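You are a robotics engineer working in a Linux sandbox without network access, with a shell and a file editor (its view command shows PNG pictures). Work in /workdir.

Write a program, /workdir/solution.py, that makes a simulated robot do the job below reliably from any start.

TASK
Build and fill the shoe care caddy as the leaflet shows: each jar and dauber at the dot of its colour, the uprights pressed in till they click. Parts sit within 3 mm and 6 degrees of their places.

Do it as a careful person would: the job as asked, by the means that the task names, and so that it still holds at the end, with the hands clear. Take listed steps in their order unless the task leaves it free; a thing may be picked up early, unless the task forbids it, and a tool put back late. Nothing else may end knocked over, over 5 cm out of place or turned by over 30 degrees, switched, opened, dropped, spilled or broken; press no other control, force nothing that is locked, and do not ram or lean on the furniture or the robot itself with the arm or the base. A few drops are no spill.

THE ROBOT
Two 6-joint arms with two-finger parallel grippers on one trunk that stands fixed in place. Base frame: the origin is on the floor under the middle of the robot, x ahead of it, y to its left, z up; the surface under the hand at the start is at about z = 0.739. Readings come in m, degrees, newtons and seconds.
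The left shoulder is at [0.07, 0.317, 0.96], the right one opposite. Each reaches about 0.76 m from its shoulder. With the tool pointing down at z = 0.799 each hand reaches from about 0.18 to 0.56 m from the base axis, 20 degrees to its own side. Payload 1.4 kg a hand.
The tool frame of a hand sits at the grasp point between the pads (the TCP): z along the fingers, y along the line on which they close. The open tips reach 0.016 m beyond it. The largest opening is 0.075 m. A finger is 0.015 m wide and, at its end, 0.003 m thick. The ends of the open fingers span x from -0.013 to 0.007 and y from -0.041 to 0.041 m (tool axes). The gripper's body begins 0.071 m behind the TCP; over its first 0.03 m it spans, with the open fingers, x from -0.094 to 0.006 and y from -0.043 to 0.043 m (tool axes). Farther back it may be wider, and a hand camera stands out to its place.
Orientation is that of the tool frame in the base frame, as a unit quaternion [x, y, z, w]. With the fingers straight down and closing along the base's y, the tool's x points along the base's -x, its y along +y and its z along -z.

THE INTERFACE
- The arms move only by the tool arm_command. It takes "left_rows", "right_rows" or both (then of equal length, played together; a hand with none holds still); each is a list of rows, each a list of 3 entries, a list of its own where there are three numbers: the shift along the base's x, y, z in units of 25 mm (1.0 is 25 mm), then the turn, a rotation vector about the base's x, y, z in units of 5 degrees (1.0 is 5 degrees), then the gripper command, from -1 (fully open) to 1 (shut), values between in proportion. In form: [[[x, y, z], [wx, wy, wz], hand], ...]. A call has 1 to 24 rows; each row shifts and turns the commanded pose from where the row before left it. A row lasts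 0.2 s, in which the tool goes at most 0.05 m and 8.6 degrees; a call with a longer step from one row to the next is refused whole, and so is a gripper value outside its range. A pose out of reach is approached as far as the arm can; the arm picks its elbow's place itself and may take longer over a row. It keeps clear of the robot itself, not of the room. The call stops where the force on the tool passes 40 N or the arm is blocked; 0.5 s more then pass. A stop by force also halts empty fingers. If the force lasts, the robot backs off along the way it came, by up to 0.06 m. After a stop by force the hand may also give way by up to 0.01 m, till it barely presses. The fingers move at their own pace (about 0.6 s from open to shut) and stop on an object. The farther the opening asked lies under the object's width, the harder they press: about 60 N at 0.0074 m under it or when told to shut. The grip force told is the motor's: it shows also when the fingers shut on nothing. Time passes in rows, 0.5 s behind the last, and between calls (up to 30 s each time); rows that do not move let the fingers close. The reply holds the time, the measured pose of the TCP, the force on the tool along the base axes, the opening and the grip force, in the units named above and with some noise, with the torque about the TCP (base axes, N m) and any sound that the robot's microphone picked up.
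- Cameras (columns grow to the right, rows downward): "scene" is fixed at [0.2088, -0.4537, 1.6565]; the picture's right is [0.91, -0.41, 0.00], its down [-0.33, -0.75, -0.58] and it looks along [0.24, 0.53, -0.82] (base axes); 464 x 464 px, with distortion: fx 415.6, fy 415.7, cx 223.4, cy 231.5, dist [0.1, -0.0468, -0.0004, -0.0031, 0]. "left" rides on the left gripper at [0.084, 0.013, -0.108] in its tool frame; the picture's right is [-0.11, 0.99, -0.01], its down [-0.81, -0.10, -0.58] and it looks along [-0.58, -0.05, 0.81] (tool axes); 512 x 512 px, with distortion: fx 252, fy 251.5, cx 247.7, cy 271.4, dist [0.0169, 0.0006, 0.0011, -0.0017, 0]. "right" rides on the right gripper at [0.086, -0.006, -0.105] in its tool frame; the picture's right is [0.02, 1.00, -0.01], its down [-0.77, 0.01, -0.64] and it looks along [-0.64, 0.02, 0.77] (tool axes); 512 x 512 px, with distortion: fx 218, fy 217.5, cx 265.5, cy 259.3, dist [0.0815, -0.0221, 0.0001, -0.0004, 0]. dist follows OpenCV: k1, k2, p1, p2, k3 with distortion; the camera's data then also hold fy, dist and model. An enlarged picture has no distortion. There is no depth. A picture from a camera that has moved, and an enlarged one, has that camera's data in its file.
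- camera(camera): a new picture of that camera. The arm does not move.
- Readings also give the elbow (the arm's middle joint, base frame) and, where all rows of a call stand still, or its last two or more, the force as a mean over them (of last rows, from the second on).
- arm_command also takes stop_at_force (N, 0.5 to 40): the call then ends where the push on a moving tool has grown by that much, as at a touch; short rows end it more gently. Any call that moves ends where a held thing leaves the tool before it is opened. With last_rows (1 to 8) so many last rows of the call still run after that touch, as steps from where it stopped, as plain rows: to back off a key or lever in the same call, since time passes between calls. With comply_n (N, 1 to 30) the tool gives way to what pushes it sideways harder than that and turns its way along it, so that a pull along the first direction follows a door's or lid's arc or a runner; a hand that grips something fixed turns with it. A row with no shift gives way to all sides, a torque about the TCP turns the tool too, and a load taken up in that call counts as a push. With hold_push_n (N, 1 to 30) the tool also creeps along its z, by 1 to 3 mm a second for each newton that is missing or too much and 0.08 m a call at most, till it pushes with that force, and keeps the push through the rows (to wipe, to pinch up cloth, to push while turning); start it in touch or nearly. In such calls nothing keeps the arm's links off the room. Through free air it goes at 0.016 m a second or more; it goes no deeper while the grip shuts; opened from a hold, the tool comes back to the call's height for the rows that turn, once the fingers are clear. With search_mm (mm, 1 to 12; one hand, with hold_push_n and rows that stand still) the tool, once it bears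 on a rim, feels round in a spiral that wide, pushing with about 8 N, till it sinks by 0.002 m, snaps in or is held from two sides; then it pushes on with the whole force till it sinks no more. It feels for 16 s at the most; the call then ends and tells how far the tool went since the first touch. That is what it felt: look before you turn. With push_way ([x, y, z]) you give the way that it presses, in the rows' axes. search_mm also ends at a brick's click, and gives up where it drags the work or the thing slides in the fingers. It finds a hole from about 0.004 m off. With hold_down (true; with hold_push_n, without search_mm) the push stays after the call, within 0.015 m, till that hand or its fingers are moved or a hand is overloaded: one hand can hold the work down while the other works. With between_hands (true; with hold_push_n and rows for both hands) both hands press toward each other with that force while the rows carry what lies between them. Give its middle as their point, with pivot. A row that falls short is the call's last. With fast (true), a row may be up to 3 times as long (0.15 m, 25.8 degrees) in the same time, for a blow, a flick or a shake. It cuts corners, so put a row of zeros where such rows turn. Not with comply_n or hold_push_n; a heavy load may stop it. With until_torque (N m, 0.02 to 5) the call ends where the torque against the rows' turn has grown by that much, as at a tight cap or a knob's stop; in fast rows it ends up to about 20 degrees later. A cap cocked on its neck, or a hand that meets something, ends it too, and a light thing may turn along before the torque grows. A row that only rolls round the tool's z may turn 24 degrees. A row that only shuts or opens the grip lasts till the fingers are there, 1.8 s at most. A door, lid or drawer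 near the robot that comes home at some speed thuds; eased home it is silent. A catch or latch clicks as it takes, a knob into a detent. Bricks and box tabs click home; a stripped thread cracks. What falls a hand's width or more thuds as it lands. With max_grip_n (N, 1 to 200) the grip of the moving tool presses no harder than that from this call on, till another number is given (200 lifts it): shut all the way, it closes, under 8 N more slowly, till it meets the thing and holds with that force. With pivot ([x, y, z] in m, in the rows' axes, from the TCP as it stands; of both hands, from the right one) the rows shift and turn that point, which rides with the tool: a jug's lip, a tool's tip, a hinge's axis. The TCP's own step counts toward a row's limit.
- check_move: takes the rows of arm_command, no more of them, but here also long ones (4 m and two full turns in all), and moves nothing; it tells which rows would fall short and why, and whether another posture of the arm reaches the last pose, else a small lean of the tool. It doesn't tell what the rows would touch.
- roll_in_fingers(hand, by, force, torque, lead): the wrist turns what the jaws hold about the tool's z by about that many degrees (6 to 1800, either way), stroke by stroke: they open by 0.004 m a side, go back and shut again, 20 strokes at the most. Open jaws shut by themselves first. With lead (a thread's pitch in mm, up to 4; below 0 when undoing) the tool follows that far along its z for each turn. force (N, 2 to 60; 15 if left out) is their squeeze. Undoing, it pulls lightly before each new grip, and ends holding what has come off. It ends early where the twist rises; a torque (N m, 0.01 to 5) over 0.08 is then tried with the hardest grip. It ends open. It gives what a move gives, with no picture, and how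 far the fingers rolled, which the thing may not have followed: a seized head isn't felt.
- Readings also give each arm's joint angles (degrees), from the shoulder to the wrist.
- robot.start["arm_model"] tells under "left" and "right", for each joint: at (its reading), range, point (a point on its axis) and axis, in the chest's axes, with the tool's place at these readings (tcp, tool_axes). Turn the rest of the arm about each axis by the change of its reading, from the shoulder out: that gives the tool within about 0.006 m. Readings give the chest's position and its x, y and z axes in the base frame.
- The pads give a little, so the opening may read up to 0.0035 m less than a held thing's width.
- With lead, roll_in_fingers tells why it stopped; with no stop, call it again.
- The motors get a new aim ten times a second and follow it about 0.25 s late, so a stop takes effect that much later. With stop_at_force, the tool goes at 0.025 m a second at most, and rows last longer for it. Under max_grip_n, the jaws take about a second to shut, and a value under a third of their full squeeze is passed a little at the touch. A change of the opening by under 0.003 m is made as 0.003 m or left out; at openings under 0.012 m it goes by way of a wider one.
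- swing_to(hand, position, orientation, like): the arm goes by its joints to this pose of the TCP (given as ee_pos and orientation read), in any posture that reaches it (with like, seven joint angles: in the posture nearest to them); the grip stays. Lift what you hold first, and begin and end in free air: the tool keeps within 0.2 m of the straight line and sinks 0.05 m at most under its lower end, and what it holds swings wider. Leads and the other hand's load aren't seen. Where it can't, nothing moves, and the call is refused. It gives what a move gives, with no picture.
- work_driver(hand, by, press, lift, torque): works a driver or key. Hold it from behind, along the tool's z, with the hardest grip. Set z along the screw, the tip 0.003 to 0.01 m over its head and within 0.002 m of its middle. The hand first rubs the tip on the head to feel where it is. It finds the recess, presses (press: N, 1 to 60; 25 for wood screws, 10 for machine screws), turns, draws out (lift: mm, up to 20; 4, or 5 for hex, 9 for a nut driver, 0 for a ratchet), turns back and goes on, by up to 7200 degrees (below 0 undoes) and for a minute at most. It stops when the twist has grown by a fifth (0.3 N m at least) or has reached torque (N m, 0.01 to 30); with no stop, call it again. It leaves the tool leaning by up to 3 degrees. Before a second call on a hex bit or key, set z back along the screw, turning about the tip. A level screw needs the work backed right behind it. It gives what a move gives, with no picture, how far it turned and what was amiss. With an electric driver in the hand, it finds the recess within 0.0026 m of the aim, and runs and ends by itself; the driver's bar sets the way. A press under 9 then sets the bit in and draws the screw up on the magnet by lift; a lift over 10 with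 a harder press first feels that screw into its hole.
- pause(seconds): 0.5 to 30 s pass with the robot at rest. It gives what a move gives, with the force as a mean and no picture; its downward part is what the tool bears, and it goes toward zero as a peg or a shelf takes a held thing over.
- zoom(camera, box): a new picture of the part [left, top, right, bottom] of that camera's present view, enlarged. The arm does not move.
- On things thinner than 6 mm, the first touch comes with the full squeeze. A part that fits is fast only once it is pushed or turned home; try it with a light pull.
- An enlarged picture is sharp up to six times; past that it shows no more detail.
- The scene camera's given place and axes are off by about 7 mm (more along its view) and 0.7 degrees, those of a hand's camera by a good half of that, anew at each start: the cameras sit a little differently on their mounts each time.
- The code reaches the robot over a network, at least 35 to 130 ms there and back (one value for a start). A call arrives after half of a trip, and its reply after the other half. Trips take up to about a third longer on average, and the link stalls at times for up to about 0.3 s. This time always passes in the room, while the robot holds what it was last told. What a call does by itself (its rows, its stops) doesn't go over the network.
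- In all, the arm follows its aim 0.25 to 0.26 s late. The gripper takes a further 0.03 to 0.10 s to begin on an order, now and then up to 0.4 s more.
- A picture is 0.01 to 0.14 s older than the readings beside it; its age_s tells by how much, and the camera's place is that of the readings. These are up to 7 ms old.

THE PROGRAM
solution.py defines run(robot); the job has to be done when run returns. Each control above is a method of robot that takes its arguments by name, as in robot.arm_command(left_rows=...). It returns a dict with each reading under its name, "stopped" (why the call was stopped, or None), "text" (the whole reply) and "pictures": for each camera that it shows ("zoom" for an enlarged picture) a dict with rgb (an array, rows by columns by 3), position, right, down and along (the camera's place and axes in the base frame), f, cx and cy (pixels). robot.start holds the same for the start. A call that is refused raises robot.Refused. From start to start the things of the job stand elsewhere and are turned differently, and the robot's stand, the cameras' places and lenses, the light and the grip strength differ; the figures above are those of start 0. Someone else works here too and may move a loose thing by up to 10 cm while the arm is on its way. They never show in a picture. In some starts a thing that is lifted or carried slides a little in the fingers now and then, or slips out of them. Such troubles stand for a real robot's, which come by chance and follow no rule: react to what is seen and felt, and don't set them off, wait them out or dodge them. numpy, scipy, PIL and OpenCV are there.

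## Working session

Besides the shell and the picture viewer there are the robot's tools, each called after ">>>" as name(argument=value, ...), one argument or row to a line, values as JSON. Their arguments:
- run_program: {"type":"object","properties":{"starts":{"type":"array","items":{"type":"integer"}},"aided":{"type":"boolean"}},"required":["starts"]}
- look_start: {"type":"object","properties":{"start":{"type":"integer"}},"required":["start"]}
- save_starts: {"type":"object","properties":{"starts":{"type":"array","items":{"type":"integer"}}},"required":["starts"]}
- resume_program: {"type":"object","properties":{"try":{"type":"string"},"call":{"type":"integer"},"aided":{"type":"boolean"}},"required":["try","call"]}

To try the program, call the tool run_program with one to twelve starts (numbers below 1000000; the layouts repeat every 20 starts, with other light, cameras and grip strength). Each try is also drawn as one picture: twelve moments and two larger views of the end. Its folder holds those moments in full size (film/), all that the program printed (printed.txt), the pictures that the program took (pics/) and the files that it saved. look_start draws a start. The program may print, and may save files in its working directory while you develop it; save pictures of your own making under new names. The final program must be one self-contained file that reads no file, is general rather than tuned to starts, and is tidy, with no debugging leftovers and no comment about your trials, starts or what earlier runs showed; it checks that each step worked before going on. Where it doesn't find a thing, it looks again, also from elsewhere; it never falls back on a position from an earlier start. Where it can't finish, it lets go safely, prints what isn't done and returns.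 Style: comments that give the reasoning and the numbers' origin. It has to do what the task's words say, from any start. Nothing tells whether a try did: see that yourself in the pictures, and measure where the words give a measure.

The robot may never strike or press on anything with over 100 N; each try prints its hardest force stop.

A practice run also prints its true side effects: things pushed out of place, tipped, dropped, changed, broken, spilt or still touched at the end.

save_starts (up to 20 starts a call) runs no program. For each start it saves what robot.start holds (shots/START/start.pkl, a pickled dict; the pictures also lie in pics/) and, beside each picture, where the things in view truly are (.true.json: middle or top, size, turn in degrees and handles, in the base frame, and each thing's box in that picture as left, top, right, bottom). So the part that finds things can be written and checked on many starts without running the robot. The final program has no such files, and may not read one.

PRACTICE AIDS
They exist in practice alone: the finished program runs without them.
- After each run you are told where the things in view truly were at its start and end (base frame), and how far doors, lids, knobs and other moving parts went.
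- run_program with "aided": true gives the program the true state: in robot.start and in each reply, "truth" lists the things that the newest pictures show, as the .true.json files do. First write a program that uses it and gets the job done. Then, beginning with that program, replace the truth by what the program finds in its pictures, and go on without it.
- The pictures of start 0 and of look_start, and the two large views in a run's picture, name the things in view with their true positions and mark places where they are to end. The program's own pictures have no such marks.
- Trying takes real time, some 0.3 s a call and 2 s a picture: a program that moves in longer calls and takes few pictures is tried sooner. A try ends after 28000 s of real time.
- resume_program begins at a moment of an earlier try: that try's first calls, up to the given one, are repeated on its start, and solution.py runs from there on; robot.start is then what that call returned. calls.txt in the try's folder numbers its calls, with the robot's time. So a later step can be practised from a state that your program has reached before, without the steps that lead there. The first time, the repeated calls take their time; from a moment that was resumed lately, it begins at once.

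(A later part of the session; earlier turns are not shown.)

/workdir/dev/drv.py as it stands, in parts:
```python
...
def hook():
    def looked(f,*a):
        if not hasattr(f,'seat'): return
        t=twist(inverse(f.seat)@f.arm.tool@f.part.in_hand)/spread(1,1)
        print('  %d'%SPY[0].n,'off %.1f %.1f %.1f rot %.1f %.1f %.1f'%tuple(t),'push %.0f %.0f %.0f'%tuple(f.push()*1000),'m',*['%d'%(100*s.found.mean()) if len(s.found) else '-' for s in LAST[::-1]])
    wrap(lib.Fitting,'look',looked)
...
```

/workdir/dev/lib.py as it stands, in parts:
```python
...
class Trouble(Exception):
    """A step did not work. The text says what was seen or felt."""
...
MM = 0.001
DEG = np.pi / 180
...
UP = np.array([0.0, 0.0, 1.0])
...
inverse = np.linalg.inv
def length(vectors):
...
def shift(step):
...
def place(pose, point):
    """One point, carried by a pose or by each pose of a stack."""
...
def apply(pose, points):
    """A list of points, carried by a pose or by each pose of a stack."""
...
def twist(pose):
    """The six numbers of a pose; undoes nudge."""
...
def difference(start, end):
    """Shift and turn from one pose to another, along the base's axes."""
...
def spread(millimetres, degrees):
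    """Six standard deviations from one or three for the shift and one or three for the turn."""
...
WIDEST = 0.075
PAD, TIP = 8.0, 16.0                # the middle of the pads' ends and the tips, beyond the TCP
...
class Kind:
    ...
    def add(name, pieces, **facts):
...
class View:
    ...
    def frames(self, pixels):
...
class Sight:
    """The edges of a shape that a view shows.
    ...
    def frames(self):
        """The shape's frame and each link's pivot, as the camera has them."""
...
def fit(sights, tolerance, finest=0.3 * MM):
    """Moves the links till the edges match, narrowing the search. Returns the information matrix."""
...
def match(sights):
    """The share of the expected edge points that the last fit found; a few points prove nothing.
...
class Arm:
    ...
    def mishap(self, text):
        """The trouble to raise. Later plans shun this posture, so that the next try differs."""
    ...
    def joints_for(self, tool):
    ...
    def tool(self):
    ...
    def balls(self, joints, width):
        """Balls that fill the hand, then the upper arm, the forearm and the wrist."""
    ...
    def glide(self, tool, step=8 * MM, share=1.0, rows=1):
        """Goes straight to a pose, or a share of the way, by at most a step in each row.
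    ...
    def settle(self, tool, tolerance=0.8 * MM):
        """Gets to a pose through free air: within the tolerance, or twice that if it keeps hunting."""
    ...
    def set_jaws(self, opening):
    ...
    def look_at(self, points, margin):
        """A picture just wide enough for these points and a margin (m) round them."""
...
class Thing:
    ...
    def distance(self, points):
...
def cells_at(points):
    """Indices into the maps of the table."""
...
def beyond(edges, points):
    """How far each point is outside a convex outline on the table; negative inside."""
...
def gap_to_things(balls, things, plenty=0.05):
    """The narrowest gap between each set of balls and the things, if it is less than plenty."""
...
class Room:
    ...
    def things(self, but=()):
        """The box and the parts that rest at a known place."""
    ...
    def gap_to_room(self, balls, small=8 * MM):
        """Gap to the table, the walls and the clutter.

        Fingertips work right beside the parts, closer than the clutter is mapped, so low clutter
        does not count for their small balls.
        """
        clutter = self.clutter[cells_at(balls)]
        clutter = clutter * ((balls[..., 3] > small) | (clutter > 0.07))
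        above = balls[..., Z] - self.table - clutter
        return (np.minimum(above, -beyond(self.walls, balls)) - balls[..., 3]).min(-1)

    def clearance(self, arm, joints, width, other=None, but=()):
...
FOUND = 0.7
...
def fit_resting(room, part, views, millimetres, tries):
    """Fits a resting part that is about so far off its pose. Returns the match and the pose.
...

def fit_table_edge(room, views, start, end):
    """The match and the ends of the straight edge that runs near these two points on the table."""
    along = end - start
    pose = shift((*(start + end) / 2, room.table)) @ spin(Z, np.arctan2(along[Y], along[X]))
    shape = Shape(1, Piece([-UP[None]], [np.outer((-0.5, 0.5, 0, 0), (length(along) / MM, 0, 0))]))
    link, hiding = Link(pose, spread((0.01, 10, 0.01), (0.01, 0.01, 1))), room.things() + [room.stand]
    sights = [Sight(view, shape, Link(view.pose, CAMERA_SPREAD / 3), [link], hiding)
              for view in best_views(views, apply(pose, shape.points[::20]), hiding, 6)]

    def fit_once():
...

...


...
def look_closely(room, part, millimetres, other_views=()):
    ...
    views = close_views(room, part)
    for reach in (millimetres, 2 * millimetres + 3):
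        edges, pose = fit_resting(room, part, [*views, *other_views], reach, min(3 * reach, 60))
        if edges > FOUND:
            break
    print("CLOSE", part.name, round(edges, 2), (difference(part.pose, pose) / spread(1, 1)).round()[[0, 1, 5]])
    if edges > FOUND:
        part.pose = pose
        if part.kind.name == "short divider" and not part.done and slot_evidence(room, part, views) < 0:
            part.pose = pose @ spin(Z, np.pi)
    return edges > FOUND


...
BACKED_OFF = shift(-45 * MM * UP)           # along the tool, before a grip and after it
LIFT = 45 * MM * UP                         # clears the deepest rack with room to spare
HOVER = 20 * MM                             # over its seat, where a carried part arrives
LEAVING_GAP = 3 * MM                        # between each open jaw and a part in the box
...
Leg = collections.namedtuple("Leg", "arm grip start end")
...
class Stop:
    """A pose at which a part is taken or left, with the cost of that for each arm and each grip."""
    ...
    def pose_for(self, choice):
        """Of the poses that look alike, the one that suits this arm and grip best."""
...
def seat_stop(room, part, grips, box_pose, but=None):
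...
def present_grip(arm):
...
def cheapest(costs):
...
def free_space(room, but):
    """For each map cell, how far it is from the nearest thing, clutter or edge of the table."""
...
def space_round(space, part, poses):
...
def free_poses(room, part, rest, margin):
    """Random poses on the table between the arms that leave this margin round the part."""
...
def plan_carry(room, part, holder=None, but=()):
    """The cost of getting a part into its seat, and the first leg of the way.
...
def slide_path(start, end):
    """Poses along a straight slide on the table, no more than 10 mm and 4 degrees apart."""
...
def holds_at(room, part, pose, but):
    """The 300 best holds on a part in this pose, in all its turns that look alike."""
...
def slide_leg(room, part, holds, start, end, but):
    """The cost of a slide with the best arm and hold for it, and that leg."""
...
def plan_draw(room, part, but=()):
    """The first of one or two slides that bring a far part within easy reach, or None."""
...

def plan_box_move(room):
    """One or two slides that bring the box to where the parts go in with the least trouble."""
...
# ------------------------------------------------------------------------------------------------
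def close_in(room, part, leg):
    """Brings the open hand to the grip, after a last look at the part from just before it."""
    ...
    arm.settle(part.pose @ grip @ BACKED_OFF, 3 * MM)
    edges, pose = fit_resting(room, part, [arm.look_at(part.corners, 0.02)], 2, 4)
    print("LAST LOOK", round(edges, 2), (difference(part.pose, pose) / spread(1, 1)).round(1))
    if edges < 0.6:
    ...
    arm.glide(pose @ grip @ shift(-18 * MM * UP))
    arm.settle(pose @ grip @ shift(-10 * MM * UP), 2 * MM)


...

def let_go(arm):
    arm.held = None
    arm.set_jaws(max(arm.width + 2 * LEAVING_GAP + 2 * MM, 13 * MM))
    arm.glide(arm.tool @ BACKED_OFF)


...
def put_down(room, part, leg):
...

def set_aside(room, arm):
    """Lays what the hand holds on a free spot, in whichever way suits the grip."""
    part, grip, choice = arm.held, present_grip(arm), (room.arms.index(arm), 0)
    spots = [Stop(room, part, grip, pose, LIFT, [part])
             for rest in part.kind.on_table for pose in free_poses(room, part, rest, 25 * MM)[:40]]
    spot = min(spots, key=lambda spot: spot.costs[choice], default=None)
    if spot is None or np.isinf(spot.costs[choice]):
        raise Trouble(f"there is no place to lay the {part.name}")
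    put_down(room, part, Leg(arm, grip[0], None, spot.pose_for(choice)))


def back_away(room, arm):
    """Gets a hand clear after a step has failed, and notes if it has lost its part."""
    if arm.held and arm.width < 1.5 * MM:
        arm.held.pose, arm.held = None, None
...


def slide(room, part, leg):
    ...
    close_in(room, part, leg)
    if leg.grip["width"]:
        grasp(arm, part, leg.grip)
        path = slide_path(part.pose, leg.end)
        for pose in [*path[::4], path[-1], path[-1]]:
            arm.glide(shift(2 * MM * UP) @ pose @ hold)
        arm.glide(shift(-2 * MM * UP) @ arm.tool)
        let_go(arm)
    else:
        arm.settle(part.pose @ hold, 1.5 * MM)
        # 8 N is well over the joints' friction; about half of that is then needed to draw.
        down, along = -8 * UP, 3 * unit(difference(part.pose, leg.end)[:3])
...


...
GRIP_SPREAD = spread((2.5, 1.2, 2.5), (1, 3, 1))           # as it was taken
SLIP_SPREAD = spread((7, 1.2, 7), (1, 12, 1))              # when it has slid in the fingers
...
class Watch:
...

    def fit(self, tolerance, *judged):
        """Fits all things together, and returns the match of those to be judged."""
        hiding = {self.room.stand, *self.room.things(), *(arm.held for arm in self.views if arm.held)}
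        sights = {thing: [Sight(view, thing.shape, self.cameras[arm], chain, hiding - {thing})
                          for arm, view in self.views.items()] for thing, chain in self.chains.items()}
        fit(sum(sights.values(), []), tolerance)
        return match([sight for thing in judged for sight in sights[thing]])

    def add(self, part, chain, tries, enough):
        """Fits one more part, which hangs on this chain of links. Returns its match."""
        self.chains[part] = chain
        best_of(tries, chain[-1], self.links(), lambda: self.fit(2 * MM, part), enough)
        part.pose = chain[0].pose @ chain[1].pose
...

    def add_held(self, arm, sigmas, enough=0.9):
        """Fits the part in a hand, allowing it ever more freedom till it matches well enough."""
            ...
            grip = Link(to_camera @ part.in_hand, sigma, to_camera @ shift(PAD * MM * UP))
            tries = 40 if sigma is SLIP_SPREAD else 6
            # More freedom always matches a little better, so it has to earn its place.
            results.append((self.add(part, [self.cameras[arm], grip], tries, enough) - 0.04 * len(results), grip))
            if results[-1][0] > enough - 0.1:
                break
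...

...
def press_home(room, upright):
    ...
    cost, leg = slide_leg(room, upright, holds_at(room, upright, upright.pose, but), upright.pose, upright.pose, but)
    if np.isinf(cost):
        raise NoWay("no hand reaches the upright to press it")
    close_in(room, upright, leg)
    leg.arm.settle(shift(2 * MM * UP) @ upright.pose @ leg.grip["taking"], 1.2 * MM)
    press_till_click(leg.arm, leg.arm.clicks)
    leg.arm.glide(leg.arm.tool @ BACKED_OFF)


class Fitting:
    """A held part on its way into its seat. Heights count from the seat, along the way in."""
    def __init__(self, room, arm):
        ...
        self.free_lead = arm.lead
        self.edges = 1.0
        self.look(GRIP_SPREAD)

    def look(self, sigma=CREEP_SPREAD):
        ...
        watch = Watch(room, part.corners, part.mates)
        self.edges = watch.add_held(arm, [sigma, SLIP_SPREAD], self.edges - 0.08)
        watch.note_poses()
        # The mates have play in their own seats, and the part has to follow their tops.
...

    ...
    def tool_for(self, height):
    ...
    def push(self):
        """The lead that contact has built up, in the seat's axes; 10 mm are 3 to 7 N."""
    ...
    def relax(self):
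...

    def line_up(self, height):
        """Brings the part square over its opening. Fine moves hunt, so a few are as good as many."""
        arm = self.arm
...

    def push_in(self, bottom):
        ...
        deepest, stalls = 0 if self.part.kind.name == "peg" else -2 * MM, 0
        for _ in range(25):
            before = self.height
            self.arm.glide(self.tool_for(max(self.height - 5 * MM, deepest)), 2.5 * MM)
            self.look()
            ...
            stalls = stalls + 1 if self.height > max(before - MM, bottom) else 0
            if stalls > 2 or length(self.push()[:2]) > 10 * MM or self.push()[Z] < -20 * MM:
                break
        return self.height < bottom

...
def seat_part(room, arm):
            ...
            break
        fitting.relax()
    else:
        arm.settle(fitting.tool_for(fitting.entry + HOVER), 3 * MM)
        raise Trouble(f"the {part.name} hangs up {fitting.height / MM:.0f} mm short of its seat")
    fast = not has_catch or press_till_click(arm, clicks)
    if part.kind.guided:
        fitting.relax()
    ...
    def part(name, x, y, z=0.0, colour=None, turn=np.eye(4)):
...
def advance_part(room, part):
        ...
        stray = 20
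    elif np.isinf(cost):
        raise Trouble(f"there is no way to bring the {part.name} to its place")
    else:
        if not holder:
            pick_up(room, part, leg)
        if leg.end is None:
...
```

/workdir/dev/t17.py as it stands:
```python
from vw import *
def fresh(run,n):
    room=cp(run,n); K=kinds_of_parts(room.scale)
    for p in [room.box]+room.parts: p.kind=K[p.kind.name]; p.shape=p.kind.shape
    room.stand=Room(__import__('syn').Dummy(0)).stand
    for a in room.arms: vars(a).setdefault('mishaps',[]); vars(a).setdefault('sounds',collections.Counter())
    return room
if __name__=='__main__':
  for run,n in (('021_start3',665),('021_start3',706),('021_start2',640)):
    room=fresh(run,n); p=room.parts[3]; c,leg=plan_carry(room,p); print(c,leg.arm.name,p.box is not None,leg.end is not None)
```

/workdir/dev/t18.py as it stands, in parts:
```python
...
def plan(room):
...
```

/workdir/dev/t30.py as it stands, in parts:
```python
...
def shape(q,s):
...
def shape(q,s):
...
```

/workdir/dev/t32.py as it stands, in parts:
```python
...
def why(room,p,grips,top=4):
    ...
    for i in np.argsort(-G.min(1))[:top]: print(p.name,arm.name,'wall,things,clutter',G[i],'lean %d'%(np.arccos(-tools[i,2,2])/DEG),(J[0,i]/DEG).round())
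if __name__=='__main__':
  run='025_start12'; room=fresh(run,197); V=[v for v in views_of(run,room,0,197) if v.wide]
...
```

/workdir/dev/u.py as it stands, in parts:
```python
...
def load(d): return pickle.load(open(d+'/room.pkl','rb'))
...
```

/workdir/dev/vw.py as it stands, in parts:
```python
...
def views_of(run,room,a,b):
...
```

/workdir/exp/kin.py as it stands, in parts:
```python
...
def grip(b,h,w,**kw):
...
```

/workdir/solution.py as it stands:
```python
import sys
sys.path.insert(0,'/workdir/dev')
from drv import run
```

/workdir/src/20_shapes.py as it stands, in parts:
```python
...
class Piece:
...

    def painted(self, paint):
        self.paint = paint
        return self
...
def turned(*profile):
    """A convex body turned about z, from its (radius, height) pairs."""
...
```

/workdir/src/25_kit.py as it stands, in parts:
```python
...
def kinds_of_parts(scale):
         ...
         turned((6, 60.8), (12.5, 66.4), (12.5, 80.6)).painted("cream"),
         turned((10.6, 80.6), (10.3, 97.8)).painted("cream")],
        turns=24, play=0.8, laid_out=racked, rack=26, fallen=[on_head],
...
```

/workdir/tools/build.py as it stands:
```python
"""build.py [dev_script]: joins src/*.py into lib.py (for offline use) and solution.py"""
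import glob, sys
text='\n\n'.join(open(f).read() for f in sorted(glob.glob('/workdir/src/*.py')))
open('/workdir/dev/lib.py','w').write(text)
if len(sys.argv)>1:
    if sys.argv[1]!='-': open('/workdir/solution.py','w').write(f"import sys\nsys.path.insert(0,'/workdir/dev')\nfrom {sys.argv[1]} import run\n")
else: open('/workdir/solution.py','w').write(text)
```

View /workdir/tmp/a.png

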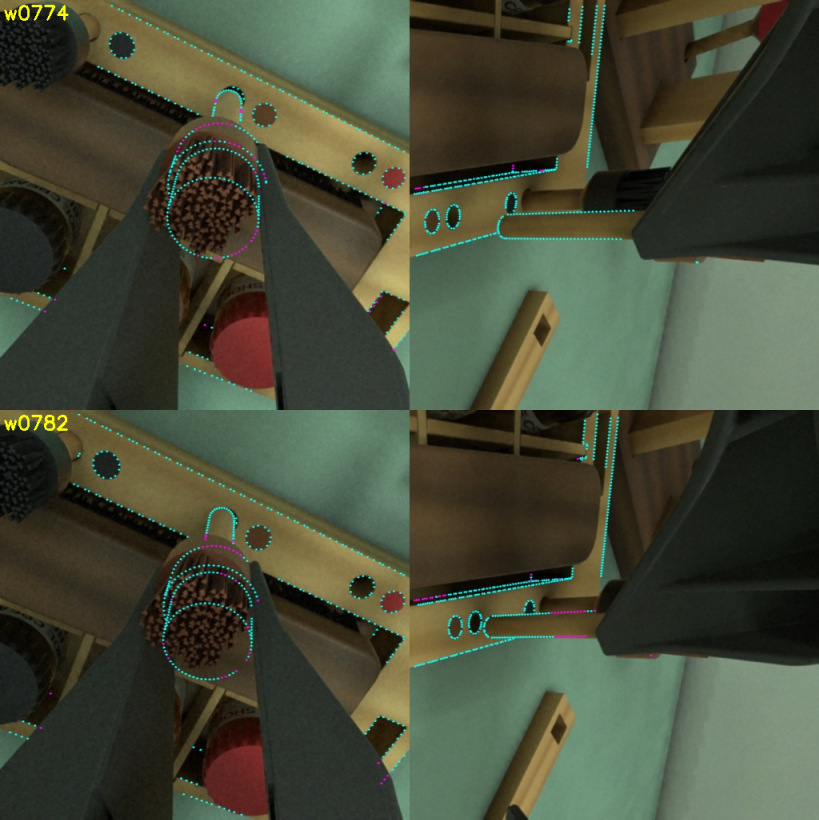

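```bash
cd /workdir/dev && cat > rp.py <<'E'
"""replay(run, cp, a, b): the seating looks of calls a..b, offline"""
from t17 import *
import lib
def replay(run,n,a,b,show=True,room=None):
    room=room or fresh(run,n); part=next(p for p in room.parts if not p.done)
    holder=next((x for x in room.arms if x.held),None)
    if not holder:
        c,leg=plan_carry(room,part); holder=leg.arm; holder.held=part; part.in_hand=inverse(leg.grip['holding']); part.racked=False
    first=part.in_hand.copy(); out=[]
    looks=[int(l.split()[0]) for l in open(f'/workdir/runs/{run}/log.txt') if ' off ' in l]; f=None
    for k in [k for k in looks if a<=k<=b]:
        V={v.arm:v for v in views_of(run,room,k-1,k)}
        for x in room.arms: x.look_at=lambda *_,x=x: V[x]
        if f is None: f=Fitting(room,holder)
        else: f.look()
        t=twist(inverse(f.seat)@holder.tool@part.in_hand)/spread(1,1); g=twist(shift(-PAD*MM*UP)@part.in_hand@inverse(first)@shift(PAD*MM*UP))/spread(1,1)
        out.append((k,f.edges,*t,*g))
        if show: print(k,'%.2f'%f.edges,'off %.1f %.1f %.1f rot %.1f %.1f %.1f'%tuple(t),'| grip %.1f %.1f %.1f rot %.1f %.1f %.1f'%tuple(g))
    return np.array(out)
if __name__=='__main__': replay(sys.argv[1],*map(int,sys.argv[2:5]))
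E
python rp.py 027_start3 752 770 820; sed -n 71,129p ../src/20_shapes.py; python - <<'E'
from t32 import *
run='027_start12'; room=fresh(run,593); p=next(p for p in room.parts if not p.done)
print(p.name,p.middle*1000,'to wall',-beyond(room.walls,p.middle),room.scale); why(room,p,p.kind.grips,1); why(room,p,p.kind.holds,3)
cv2.imwrite('/workdir/tmp/a.png',plan(room))
E
```

```text
774 0.91 off -4.6 0.6 52.4 rot 0.5 0.2 -0.0 | grip 5.7 -0.2 -1.7 rot -0.2 0.1 -0.0
782 0.89 off -2.3 -0.3 34.0 rot 1.5 -1.2 0.0 | grip 6.1 -0.1 -1.4 rot -0.3 0.3 -0.0
790 0.89 off 1.8 0.3 28.8 rot 1.5 -3.0 0.0 | grip 5.7 -0.2 -1.7 rot -0.2 0.3 -0.0
796 0.89 off 0.6 -0.3 27.7 rot 1.5 -3.0 0.0 | grip 5.7 -0.2 -1.6 rot -0.1 0.2 -0.0
799 0.89 off -1.3 0.9 29.6 rot 1.8 -2.9 0.0 | grip 6.0 0.1 -2.1 rot -0.2 1.0 0.0
802 0.89 off -2.4 -0.6 28.2 rot 1.8 -3.8 0.1 | grip 6.0 -0.0 -1.4 rot -0.2 -0.2 -0.0
805 0.88 off 2.1 1.6 25.9 rot 1.9 -5.2 0.1 | grip 5.4 -0.1 -1.3 rot -0.2 0.0 -0.0
808 0.91 off 0.9 0.0 21.7 rot 1.7 -5.0 0.1 | grip 5.4 -0.2 -1.0 rot -0.2 -0.0 -0.0
811 0.89 off 0.8 0.1 15.2 rot 1.5 -5.5 0.1 | grip 5.2 -0.2 -0.6 rot -0.2 0.2 -0.0
814 0.90 off 0.8 -0.0 11.2 rot 1.6 -6.2 0.1 | grip 5.0 -0.0 -0.4 rot -0.2 0.5 0.0
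817 0.91 off 1.0 0.2 10.5 rot 1.8 -6.6 0.1 | grip 5.4 -0.1 0.0 rot -0.2 0.6 0.0
820 0.90 off 1.3 0.5 8.4 rot 1.8 -5.8 0.1 | grip 5.2 -0.2 -0.7 rot -0.2 1.9 -0.0
def turned(*profile):
    """A convex body turned about z, from its (radius, height) pairs."""
    return convex(np.vstack([circle(height * UP, radius) for radius, height in profile]))


def ring(centre, radius, axis=Z):
    """The rim of a hole or of a painted dot."""
    points = circle(centre, radius, axis)
    return Piece([], np.stack([points, np.roll(points, 1, 0), 0 * points, 0 * points], 1))


class Shape:
    """Pieces joined and brought to metres at the scale of this kit."""

    def __init__(self, scale, *pieces):
        self.solids = [solid * scale * MM for piece in pieces for solid in piece.solids]
        self.paints = [piece.paint for piece in pieces for _ in piece.solids]
        self.slabs = np.array([np.sort(solid @ BOUNDS.T, axis=0)[[0, -1]] for solid in self.solids])
        self.corners = np.vstack(self.solids)
        self.size = np.ptp(self.corners, axis=0)
        self.middle = self.corners.min(0) + self.size / 2
        self.radius = length(self.corners - self.middle).max()

        edges = np.vstack([piece.edges for piece in pieces])
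        starts, runs = edges[:, 0] * scale * MM, (edges[:, 1] - edges[:, 0]) * scale * MM
        counts = np.ceil(length(runs) / EDGE_STEP).astype(int)
        edge = np.repeat(np.arange(len(edges)), counts)
        along = np.concatenate([(np.arange(count) + 0.5) / count for count in counts])
        self.points = starts[edge] + along[:, None] * runs[edge]
        self.steps = (runs / counts[:, None])[edge]
        self.normals = edges[edge, 2:]
        # Faces that meet at under 50 degrees belong to a curve, which shows only as an outline.
        self.sharp = self.normals.prod(1).sum(1) < np.cos(50 * DEG)
        first_solid = np.cumsum([0] + [len(piece.solids) for piece in pieces[:-1]])
        owner = np.repeat(first_solid, [len(piece.edges) for piece in pieces])[edge]
        self.owner = np.where(self.normals.any((1, 2)), owner, -1)

    def distances(self, points):
        """How far each point is outside each solid at least; negative inside."""
        reach = (points @ BOUNDS.T)[..., None, :]
        return np.maximum(self.slabs[:, 0] - reach, reach - self.slabs[:, 1]).max(-1)

    def crossed(self, eye, points, margin):
        """For each point and solid, whether the line from the point to the eye runs through it."""
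        start = (points @ BOUNDS.T)[:, None]
        run = BOUNDS @ eye - start + 1e-12
        near = (self.slabs[:, 0] - margin - start) / run
        far = (self.slabs[:, 1] + margin - start) / run
        enter, leave = np.minimum(near, far).max(-1), np.maximum(near, far).min(-1)
        return (leave > np.maximum(enter, 0)) & (enter < 1)

    def edges_seen_from(self, eye):
        """Indices of the edge points that show from this place in the shape's own frame."""
        facing = np.einsum("nkj,nj->nk", self.normals, eye - self.points) >= 0
        index = np.flatnonzero(np.where(self.sharp, facing.any(1), facing[:, 0] != facing[:, 1]))
        crossed = self.crossed(eye, self.points[index], -0.1 * MM)
        # A round piece lies inside its own prism; its normals have already told what shows of it.
        crossed &= self.owner[index, None] != np.arange(len(self.solids))
        return index[~crossed.any(1)]
red jar [746.89  67.42 759.57] to wall 0.037623969499862076 1.076940078123916
red jar left wall,things,clutter [ 0.6   0.21 16.69] lean 61 [-20.  87. -62.   4.   2.  26.]
red jar left wall,things,clutter [-2.49  0.21 15.3 ] lean 61 [-20.  87. -62.   4.   2.  26.]
red jar left wall,things,clutter [-2.5  -5.18  9.92] lean 61 [-20.  88. -62.   4.   2.  26.]
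```

View /workdir/tmp/a.png

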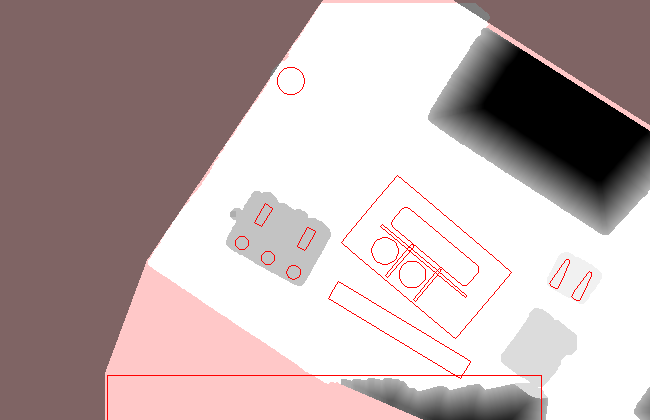

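```bash
cd /workdir/dev && cat > t34.py <<'E'
from t32 import *
run,n,a,b=sys.argv[1],*map(int,sys.argv[2:5])
room=fresh(run,n); p=next(p for p in room.parts if not p.done); print(p.name,p.middle*1000,'wall %.0f'%(-1000*beyond(room.walls,p.middle)),room.scale)
for m in pickle.load(open(f'/workdir/runs/{run}/moves.pkl','rb')):
    if a<=m[0]<=b:
        arm=room.arms[m[1]=='right']; B=arm.balls(m[5],m[8]); t=min(room.things([p]),key=lambda t:(t.distance(B[:,:3])-B[:,3]).min()); D=t.distance(B[:,:3])-B[:,3]; T=arm.frames(m[5])[-1]
        print(m[0],m[1][0],m[2],'q',*(m[5]/DEG).astype(int),'lead',*((m[3]-m[4])/DEG).round().astype(int),'F%.0f'%length(np.array(m[6])),'w%.1f'%(m[8]*1000),t.name,'%.0f'%(D.min()*1000),D.argmin()-HAND_COUNT,'tcp',*(T[:3,3]*1000).astype(int),'in tool',*(place(inverse(T),p.middle)*1000).astype(int))
E
python t34.py 027_start3 554 556 578; python t34.py 027_start9 416 425 435
```

```text
red jar [796.85 288.19 758.96] wall 104 0.9628046590571747
557 l 20 q -2 68 -25 -20 -1 24 lead 0 1 -1 1 0 0 F7 w70.3 upright 34 8 tcp 749 289 794 in tool 10 -4 58
558 l 3 q -2 68 -26 -20 -1 24 lead 0 1 -1 1 0 0 F5 w70.3 upright 36 8 tcp 753 291 798 in tool 14 -9 56
560 l 4 q -2 77 -42 -12 -1 24 lead 0 1 -3 2 0 0 F6 w70.3 upright 31 8 tcp 776 286 781 in tool 11 -3 28
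561 l 3 q -2 81 -50 -8 -1 24 lead 0 1 -3 2 0 0 F5 w70.3 upright 37 8 tcp 784 286 778 in tool 11 -3 19
562 l 3 q -2 86 -60 -3 -1 24 lead 0 3 -6 3 0 0 F3 w70.3 upright 29 7 tcp 792 285 775 in tool 12 -3 10
563 l 1 q -2 87 -62 -3 -1 24 lead 0 2 -3 3 0 0 F3 w48.5 upright 31 7 tcp 797 284 784 in tool 22 -7 9
564 l 2 q -2 86 -59 -5 -1 25 lead 0 2 -4 5 0 0 F3 w48.5 upright 32 7 tcp 797 285 784 in tool 21 -8 9
565 l 6 q -2 72 -30 -20 -1 25 lead 0 1 -1 4 0 0 F5 w48.5 upright 22 8 tcp 758 288 781 in tool 4 0 44
566 l 6 q -1 64 -13 -29 -3 25 lead 0 1 1 4 0 0 F4 w48.5 upright 23 9 tcp 723 298 781 in tool -12 0 76
567 l 6 q 0 57 2 -38 -3 25 lead 0 1 1 5 1 0 F3 w48.5 upright 18 9 tcp 683 308 780 in tool -31 0 112
568 l 6 q 0 52 14 -45 -3 26 lead 0 1 1 6 0 0 F3 w48.5 red dauber 16 -6 tcp 645 315 780 in tool -49 2 147
569 l 6 q 1 48 25 -52 -4 26 lead 0 1 1 7 0 0 F4 w48.5 red dauber 8 -7 tcp 609 323 780 in tool -65 2 180
570 l 1 q 1 48 25 -51 -5 26 lead 0 1 1 7 0 0 F3 w48.5 red dauber 9 -7 tcp 608 323 780 in tool -65 5 181
571 l 1 q 1 48 25 -51 -5 26 lead 0 1 1 8 1 0 F5 w48.5 red dauber 8 -7 tcp 607 323 779 in tool -67 5 181
572 l 1 q 1 48 25 -51 -5 26 lead 0 2 1 7 1 0 F6 w48.5 red dauber 8 -7 tcp 607 323 779 in tool -67 4 181
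573 l 1 q 1 49 26 -50 -5 26 lead 0 1 1 7 0 0 F3 w57.0 red dauber 6 -7 tcp 599 324 766 in tool -88 13 180
574 l 6 q 1 41 38 -51 -5 26 lead 0 0 0 4 0 0 F1 w56.8 red dauber -5 -8 tcp 546 324 768 in tool -119 31 220
575 l 13 q 1 40 36 -45 -4 23 lead 0 0 0 0 0 0 F2 w56.5 red dauber -2 -8 tcp 547 323 769 in tool -130 27 214
576 l 1 q 1 40 36 -45 -4 23 lead 0 0 0 0 0 0 F1 w64.5 red dauber -3 -8 tcp 547 323 768 in tool -130 27 214
577 l 6 q 2 31 45 -45 -4 23 lead 0 0 1 0 0 0 F4 w64.5 red dauber -12 -22 tcp 512 327 792 in tool -132 24 256
black jar [724.99 195.35 757.54] wall 177 1.0202677238833122
425 l 3 q -5 73 -43 6 -20 15 lead 0 0 1 -1 0 0 F2 w65.1 upright 22 9 tcp 721 196 774 in tool 11 0 13
426 l 3 q -5 73 -43 6 -19 16 lead 0 0 1 0 0 0 F2 w65.1 upright 21 9 tcp 721 197 773 in tool 10 0 12
427 l 3 q -5 73 -43 6 -19 16 lead 0 -1 1 0 0 0 F11 w65.1 upright 24 -6 tcp 723 196 778 in tool 15 0 14
428 l 1 q -5 73 -43 7 -19 16 lead 0 -1 1 -2 0 0 F2 w49.4 upright 24 -6 tcp 721 196 777 in tool 13 0 15
429 l 2 q -5 73 -43 7 -19 16 lead 0 -1 1 0 0 0 F3 w49.4 upright 25 -6 tcp 721 198 776 in tool 12 0 15
430 l 3 q -5 72 -43 9 -19 16 lead 0 -2 1 -1 0 0 F1 w49.4 upright 27 -6 tcp 717 198 783 in tool 14 1 22
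431 l 5 q -5 71 -45 11 -19 16 lead 0 -2 1 -1 0 0 F6 w49.4 upright 29 -6 tcp 722 197 803 in tool 34 0 31
432 l 4 q -5 69 -45 13 -19 16 lead 0 -1 0 0 0 0 F4 w49.4 upright 32 -6 tcp 722 196 821 in tool 48 0 42
433 l 23 q -4 53 -64 45 -19 16 lead 0 0 0 0 0 0 F3 w0.0 upright 127 -1 tcp 678 210 1043 in tool 202 1 207
434 l 1 q -4 53 -64 45 -19 16 lead 0 0 1 0 0 0 F1 w13.0 upright 126 -1 tcp 678 210 1042 in tool 202 1 206
435 l 6 q -2 41 -48 42 -20 17 lead 0 0 0 0 0 0 F4 w13.0 upright 150 -1 tcp 646 227 1064 in tool 196 3 251
```

```bash
cd /workdir && sed -n 9,20p src/20_shapes.py && cat > tmp/e.py <<'E'
import sys; sys.path.insert(0,'tools'); from ed import *
sub('20','''    def painted(self, paint):
''','''    def fuzzy(self):
        """Bristles show edges all over, which would match any pose; so this piece gets none."""
        self.edges = self.edges[:0]
        return self

    def painted(self, paint):
''')
sub('25','turned((10.6, 80.6), (10.3, 97.8)).painted("cream")','turned((10.6, 80.6), (10.3, 97.8)).painted("cream").fuzzy()')
cut('75','    def fit(self, tolerance, *judged):','    def add(self, part','''    def fit(self, tolerance, *judged):
        """Fits all things together, and returns the match of those to be judged."""
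        hiding = {self.room.stand, *self.room.things(), *(arm.held for arm in self.views if arm.held)}
        sights = {thing: [Sight(view, thing.shape, self.cameras[arm], chain, hiding - {thing})
                          for arm, view in self.views.items()] for thing, chain in self.chains.items()}
        fit(sum(sights.values(), []), tolerance)
        # Each camera tells what the other one cannot, so the far one counts as much as the near one.
        sights = [sight for thing in judged for sight in sights[thing]]
        return np.average([match([sight]) for sight in sights],
                          weights=[np.clip(len(sight.points), 1, 60) ** 2 for sight in sights])

''')
sub('75','''            tries = 40 if sigma is SLIP_SPREAD else 6
''','''            tries = 40 if sigma is SLIP_SPREAD else 8
''')
sub('75','if results[-1][0] > enough - 0.1:','if results[-1][0] > enough - 0.05:')
sub('75','''        self.edges = 1.0
''','''        self.expected = 0.98        # the match that the part should reach
''')
sub('75','''        self.edges = watch.add_held(arm, [sigma, SLIP_SPREAD], self.edges - 0.08)
''','''        # Shade lowers the match as the part goes in, but only slowly; a sudden drop is a slip.
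        self.expected = max(watch.add_held(arm, [sigma, SLIP_SPREAD], self.expected - 0.08),
                            self.expected - 0.03)
''')
sub('75','''    def line_up(self, height):
''','''    def draw_out(self):
        """Straight back without turning, since the part may still be in its guides."""
        self.relax()
        way = self.seat[:3, Z] * max(self.entry + 6 * MM - self.height, 0)
        self.arm.glide(shift(way) @ self.arm.tool, 4 * MM)
        self.expected = 0.98
        self.look(GRIP_SPREAD)

    def line_up(self, height):
''')
sub('75','''        for _ in range(25):
            before = self.height
''','''        lined_up = self.tool_for(0)
        for _ in range(25):
            before = self.height
''')
sub('75','''            if stalls > 2 or length(self.push()[:2]) > 10 * MM or self.push()[Z] < -20 * MM:
                break
''','''            jammed = stalls > 2 or length(self.push()[:2]) > 10 * MM or self.push()[Z] < -20 * MM
            if jammed or length(difference(lined_up, self.tool_for(0))[3:]) > 10 * DEG:
                break
''')
sub('75','''            break
        fitting.relax()
    else:
        arm.settle(fitting.tool_for(fitting.entry + HOVER), 3 * MM)
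        raise Trouble(f"the {part.name} hangs up {fitting.height / MM:.0f} mm short of its seat")
''','''            break
        fitting.draw_out()
    else:
        raise arm.mishap(f"the {part.name} hangs up short of its seat")
''')
sub('70','''    edges, pose = fit_resting(room, part, [arm.look_at(part.corners, 0.02)], 2, 4)
''','''    # Stretched out low, far from the postures of its calibration, the arm may be 8 mm off.
    edges, pose = search_resting(room, part, [arm.look_at(part.corners, 0.02)], 2)
''')
sub('70','''    part.pose = pose
    arm.glide(''','''    part.pose = pose
    arm.settle(pose @ grip @ BACKED_OFF, 4 * MM)
    arm.glide(''')
sub('60','''def fit_table_edge(''','''def search_resting(room, part, views, millimetres):
    """Like fit_resting, but it tries farther off as well unless the match is a good one."""
    fits = []
    for reach in (millimetres, 2 * millimetres + 3):
        if not any(edges > FOUND + 0.08 for edges, _ in fits):
            fits.append(fit_resting(room, part, views, reach, min(3 * reach, 60)))
    return max(fits, key=lambda each: each[0])


def fit_table_edge(''')
sub('60','''    for reach in (millimetres, 2 * millimetres + 3):
        edges, pose = fit_resting(room, part, [*views, *other_views], reach, min(3 * reach, 60))
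        if edges > FOUND:
            break
''','''    edges, pose = search_resting(room, part, [*views, *other_views], millimetres)
''')
sub('70','''def let_go(arm):
    arm.held = None
    arm.set_jaws(max(arm.width + 2 * LEAVING_GAP + 2 * MM, 13 * MM))
''','''def let_go(arm, opening=13 * MM):
    arm.held = None
    arm.set_jaws(max(arm.width + 2 * LEAVING_GAP + 2 * MM, opening))
''')
sub('70','''        path = slide_path(part.pose, leg.end)
        for pose in [*path[::4], path[-1], path[-1]]:
            arm.glide(shift(2 * MM * UP) @ pose @ hold)
        arm.glide(shift(-2 * MM * UP) @ arm.tool)
        let_go(arm)
    else:
        arm.settle(part.pose @ hold, 1.5 * MM)
''','''        # Rolled jaws tilt what they hold onto its rim, and that lifts the hand.
        raised = shift(max(difference(part.pose @ hold, arm.tool)[Z], 0) * UP + 2 * MM * UP)
        path = slide_path(part.pose, leg.end)
        for pose in [*path[::4], path[-1], path[-1]]:
            arm.glide(raised @ pose @ hold)
        arm.glide(shift(-2 * MM * UP) @ arm.tool)
        let_go(arm, leg.grip["opening"])
    else:
        arm.settle(ABOVE_TOUCH @ part.pose @ hold, 1.5 * MM)
''')
sub('70','''def close_in(''','''ABOVE_TOUCH = shift(6 * MM * UP)     # the corners of leaning fingertips reach 4 mm below their middle


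def close_in(''')
sub('70','''    arm.settle(pose @ grip @ shift(-10 * MM * UP), 2 * MM)
''','''    if leg.grip["width"]:
        arm.settle(pose @ grip @ shift(-10 * MM * UP), 2 * MM)
''')
sub('75','leg.arm.settle(shift(2 * MM * UP) @ upright.pose','leg.arm.settle(ABOVE_TOUCH @ upright.pose')
sub('50','''        does not count for their small balls.
        """
        clutter = self.clutter[cells_at(balls)]
        clutter = clutter * ((balls[..., 3] > small) | (clutter > 0.07))
        above = balls[..., Z] - self.table - clutter
        return (np.minimum(above, -beyond(self.walls, balls)) - balls[..., 3]).min(-1)
''','''        does not count for their small balls. Nor do the 3 mm by which the walls are put too near.
        """
        clutter, fine = self.clutter[cells_at(balls)], balls[..., 3] < small
        above = balls[..., Z] - self.table - clutter * (~fine | (clutter > 0.07))
        return (np.minimum(above, 3 * MM * fine - beyond(self.walls, balls)) - balls[..., 3]).min(-1)
''')
sub('65','''def plan_box_move(room):''','''def plan_clearing(room, part):
    """An upright that stands under the arm's way to a far part, and a leg that takes it elsewhere."""
    uprights = [each for each in room.things() if each.kind.name == "upright" and not each.done]
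    but = [part, *uprights]
    cost, reach = slide_leg(room, part, holds_at(room, part, part.pose, but), part.pose, part.pose, but)
    balls = reach.arm.balls(reach.arm.joints_for(part.pose @ reach.grip["taking"]), WIDEST)
    upright = min(uprights, key=lambda each: gap_to_things(balls, [each]), default=None)
    if np.isinf(cost) or not upright or gap_to_things(balls, [upright]) > 0.04:
        return None
    # Held by its broad faces, it is put down square in the direction in which it topples easily.
    grips = upright.kind.grips[upright.kind.grips["width"] == upright.kind.grips["width"].min()]
    start = Stop(room, upright, grips, upright.pose, LIFT, [upright])
    poses = free_poses(room, upright, np.eye(4), 30 * MM)
    away = np.minimum(space_round(free_space(room, [upright]), upright, poses),
                      length(poses[:, None, :2, 3] - balls[:, :2]).min(1) - 0.08)
    for pose in poses[np.argsort(-away)[:200]]:
        spot = Stop(room, upright, grips, pose, LIFT, [upright])
        choice = cheapest(start.costs + spot.costs)
        if spot.costs[choice] < 3 and start.costs[choice] < np.inf:
            return upright, Leg(room.arms[choice[0]], grips[choice[1]], start.pose_for(choice), spot.pose_for(choice))
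    return None


def plan_box_move(room):''')
sub('80','''    elif np.isinf(cost):
        raise Trouble(f"there is no way to bring the {part.name} to its place")
    else:
        if not holder:
''','''    else:
        if np.isinf(cost):
            if holder or not len(part.kind.holds) or not (clearing := plan_clearing(room, part)):
                raise Trouble(f"there is no way to bring the {part.name} to its place")
            part, leg = clearing
        if not holder:
''')
cut('70','def set_aside(','def back_away','''def set_aside(room, arm):
    """Lays what the hand holds on a free spot: so that it rests if the grip allows, else as it hangs."""
    part, grip, choice = arm.held, present_grip(arm), (room.arms.index(arm), 0)
    hanging = arm.tool @ part.in_hand
    for rests in (part.kind.on_table, [shift(-apply(hanging, part.shape.corners)[:, Z].min() * UP) @ hanging]):
        spots = [Stop(room, part, grip, pose, LIFT, [part])
                 for rest in rests for pose in free_poses(room, part, rest, 25 * MM)[:60]]
        spot = min(spots, key=lambda spot: spot.costs[choice], default=None)
        if spot and spot.costs[choice] < np.inf:
            return put_down(room, part, Leg(arm, grip[0], None, spot.pose_for(choice)))
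    raise Trouble(f"there is no place to lay the {part.name}")


''')
E
python tmp/e.py && python tools/build.py drv && cd dev && time python rp.py 027_start3 752 770 805 && python - <<'E'
from t32 import *
run='027_start12'; room=fresh(run,593); p=next(p for p in room.parts if not p.done)
why(room,p,p.kind.holds,2); t=time.time(); u,leg=plan_clearing(room,p); print(u.middle,leg.arm.name,leg.end[:3,3],time.time()-t)
u.pose=leg.end; why(room,p,p.kind.holds,2); d=plan_draw(room,p); print(d and (d.grip['cost'],(d.end-d.start)[:2,3]))
room=fresh('027_start3',895); a=room.arms[0]; print(twist(a.held.in_hand)/spread(1,1), inverse(a.held.in_hand)[:3,2:]*(1,1000)); print(seat_stop(room,a.held,present_grip(a),room.box.pose).costs,seat_stop(room,a.held,present_grip(a),room.box.pose,[a.held]).costs)
E
```

```text
class Piece:
    """A part of a shape, in mm. An edge is its two ends and the normals of its two faces."""

    def __init__(self, solids, edges):
        self.solids = solids
        self.edges = np.array(edges, float)
        self.paint = "wood"

    def painted(self, paint):
        self.paint = paint
        return self
Traceback (most recent call last):
  File "/workdir/dev/rp.py", line 20, in <module>
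    if __name__=='__main__': replay(sys.argv[1],*map(int,sys.argv[2:5]))
                             ~~~~~~^^^^^^^^^^^^^^^^^^^^^^^^^^^^^^^^^^^^^
  File "/workdir/dev/rp.py", line 17, in replay
    out.append((k,f.edges,*t,*g))
                  ^^^^^^^
AttributeError: 'Fitting' object has no attribute 'edges'

real	0m2.565s
user	0m2.887s
sys	0m0.115s
```

```bash
cd /workdir/dev && sed -i 's/f.edges/f.expected/' rp.py && time python rp.py 027_start3 752 770 805 && python - <<'E'
from t32 import *
run='027_start12'; room=fresh(run,593); p=next(p for p in room.parts if not p.done)
why(room,p,p.kind.holds,2); t=time.time(); u,leg=plan_clearing(room,p); print(u.middle,leg.arm.name,leg.end[:3,3],time.time()-t)
u.pose=leg.end; why(room,p,p.kind.holds,2); d=plan_draw(room,p); print(d and (d.grip['cost'],(d.end-d.start)[:2,3]))
room=fresh('027_start3',895); a=room.arms[0]; print(inverse(a.held.in_hand)[:3,2:].T*[[1],[1000]]); print(seat_stop(room,a.held,present_grip(a),room.box.pose).costs.T,seat_stop(room,a.held,present_grip(a),room.box.pose,[a.held]).costs.T)
E
cat t15.py
```

```text
774 0.96 off -4.6 0.7 52.5 rot 0.5 0.1 -0.0 | grip 5.8 -0.2 -1.7 rot -0.2 -0.0 -0.0
782 0.93 off -2.3 -0.2 34.0 rot 1.5 -1.2 0.0 | grip 6.2 -0.1 -1.5 rot -0.3 0.3 -0.1
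790 0.92 off 1.9 0.3 28.8 rot 1.5 -3.1 0.0 | grip 5.8 -0.2 -1.9 rot -0.2 0.3 -0.1
796 0.93 off 0.6 -0.3 27.8 rot 1.6 -3.1 0.0 | grip 5.8 -0.2 -1.7 rot -0.2 0.2 -0.0
799 0.93 off -1.3 0.9 29.7 rot 1.8 -3.0 0.0 | grip 6.1 0.1 -2.3 rot -0.3 1.0 -0.0
802 0.93 off -2.3 -0.5 28.3 rot 1.8 -4.0 0.1 | grip 6.1 -0.1 -1.6 rot -0.3 -0.3 -0.1
805 0.94 off 2.1 1.6 26.3 rot 2.0 -5.4 0.1 | grip 5.7 -0.2 -1.7 rot -0.2 -0.1 -0.1
red jar left wall,things,clutter [ 0.6   0.21 16.69] lean 61 [-20.  87. -62.   4.   2.  26.]
red jar left wall,things,clutter [-2.49  0.21 15.3 ] lean 61 [-20.  87. -62.   4.   2.  26.]
[0.48 0.12 0.82] left [0.24 0.02 0.74] 0.890880823135376
red jar left wall,things,clutter [ 4.59 19.62  4.18] lean 71 [-23.  86. -49. -17.  13.  47.]
red jar left wall,things,clutter [ 4.59 19.62  4.18] lean 71 [-23.  86. -49. -17.  13.  47.]
(np.float64(2.2499999999999996), array([-0.11,  0.02]))
[[ 0.14  0.01 -0.99]
 [ 3.91 -0.06 73.68]]
[[ inf 0.55]] [[ inf 0.76]]
"""offline test of the search on recorded wide views; a truth oracle stands for the close look"""
from vw import *
from syn import true_pose
def test(run):
    room=cp(run,first_cp(run)); calls=[l.split() for l in open('/workdir/runs/'+run+'/calls.txt')]
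    V=[v for v in views_of(run,room,0,first_cp(run)) if v.wide][:56]; G=gauge_of(run); T=truth_at(run,V[-1].call)
    room.box.pose=G@true_pose(room.box,[t for t in T if t['name']=='caddy box'][0]); room.bare[:]=False; room.racks[:]=0
    for p in room.parts: p.pose=None; p.racked=True
    out=[]; fr=lib.fit_resting; gs=Overview.guesses; log=[]
    def err(part,pose): return min([length(place(pose,part.shape.middle)-place(G,t['centre'])) for t in T if t['name'].endswith(part.kind.name) and (part.colour or '') in t['name']],default=9)
    def fr2(room,part,*a):
        e,p=fr(room,part,*a); log.append((e,err(part,p)<.012)); return e,p
    def gs2(s,part,*a):
        g=gs(s,part,*a); C.extend(x for x,_ in g); return g
    def lc(room,part,*a):
        ok=err(part,part.pose)<.012; log[:]=[max(log[i:i+6]) for i in range(len(log)-6*len(C),len(log),6)] if part.name=='upright' else log; out.append((part.name[:2]+part.kind.name[:2])*(len(log)>0)+('' if ok else 'X'))
        if log and part is not room.box:
            z=list(zip(C,log[-len(C):])); f=lambda good:'%d+%d'%max([(100*c,100*e) for c,(e,o) in z if o==good],key=sum,default=(0,0))
            out[-1]+=f(True)+'/'+f(False)
        log.clear(); C.clear(); return ok
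    C=[]; lib.fit_resting=fr2; lib.look_closely=lc; Overview.guesses=gs2
    t=time.time(); take_stock(room,V); print(run,*out,'%.0fs'%(time.time()-t)); lib.fit_resting=fr; Overview.guesses=gs
    return room,V
if __name__=='__main__':
    for d in sorted(x for a in sys.argv[1:] for x in glob.glob('/workdir/runs/'+a+'*')): test(d[14:])
real	0m3.456s
user	0m3.745s
sys	0m0.160s
```

```bash
cd /workdir/dev && sed -i 's/^from vw import \*/from t17 import */; s/room=cp(run,first_cp(run)); calls/room=fresh(run,first_cp(run)); calls/' t15.py && python t15.py 027 025_start1 | sed -E 's/ (upup|baba|brbr|..ja|lolo|shsh|pepe)[0-9+\/]+//g'; cd ..
```

```text
025_start10 blda55+82/15+14 brda39+84/22+38 reda68+88/0+0 37s
025_start11 blda55+84/0+0 brda42+86/22+45 reda68+91/0+0 53s
025_start12 blda54+83/17+32 brda58+77/19+33 reda64+91/0+0 39s
025_start13 blda62+86/23+21 brda50+76/29+42 reda65+82/19+40 47s
027_start12 blda58+82/20+33 brda52+72/30+29 reda67+89/0+0 39s
027_start14 blda66+85/29+33 brda52+88/40+23 reda68+83/26+29 34s
027_start3 blda56+83/22+38 brda64+88/20+48 reda66+87/0+0 50s
027_start9 blda58+84/23+24 brda56+80/22+39 reda63+90/0+0 49s
```

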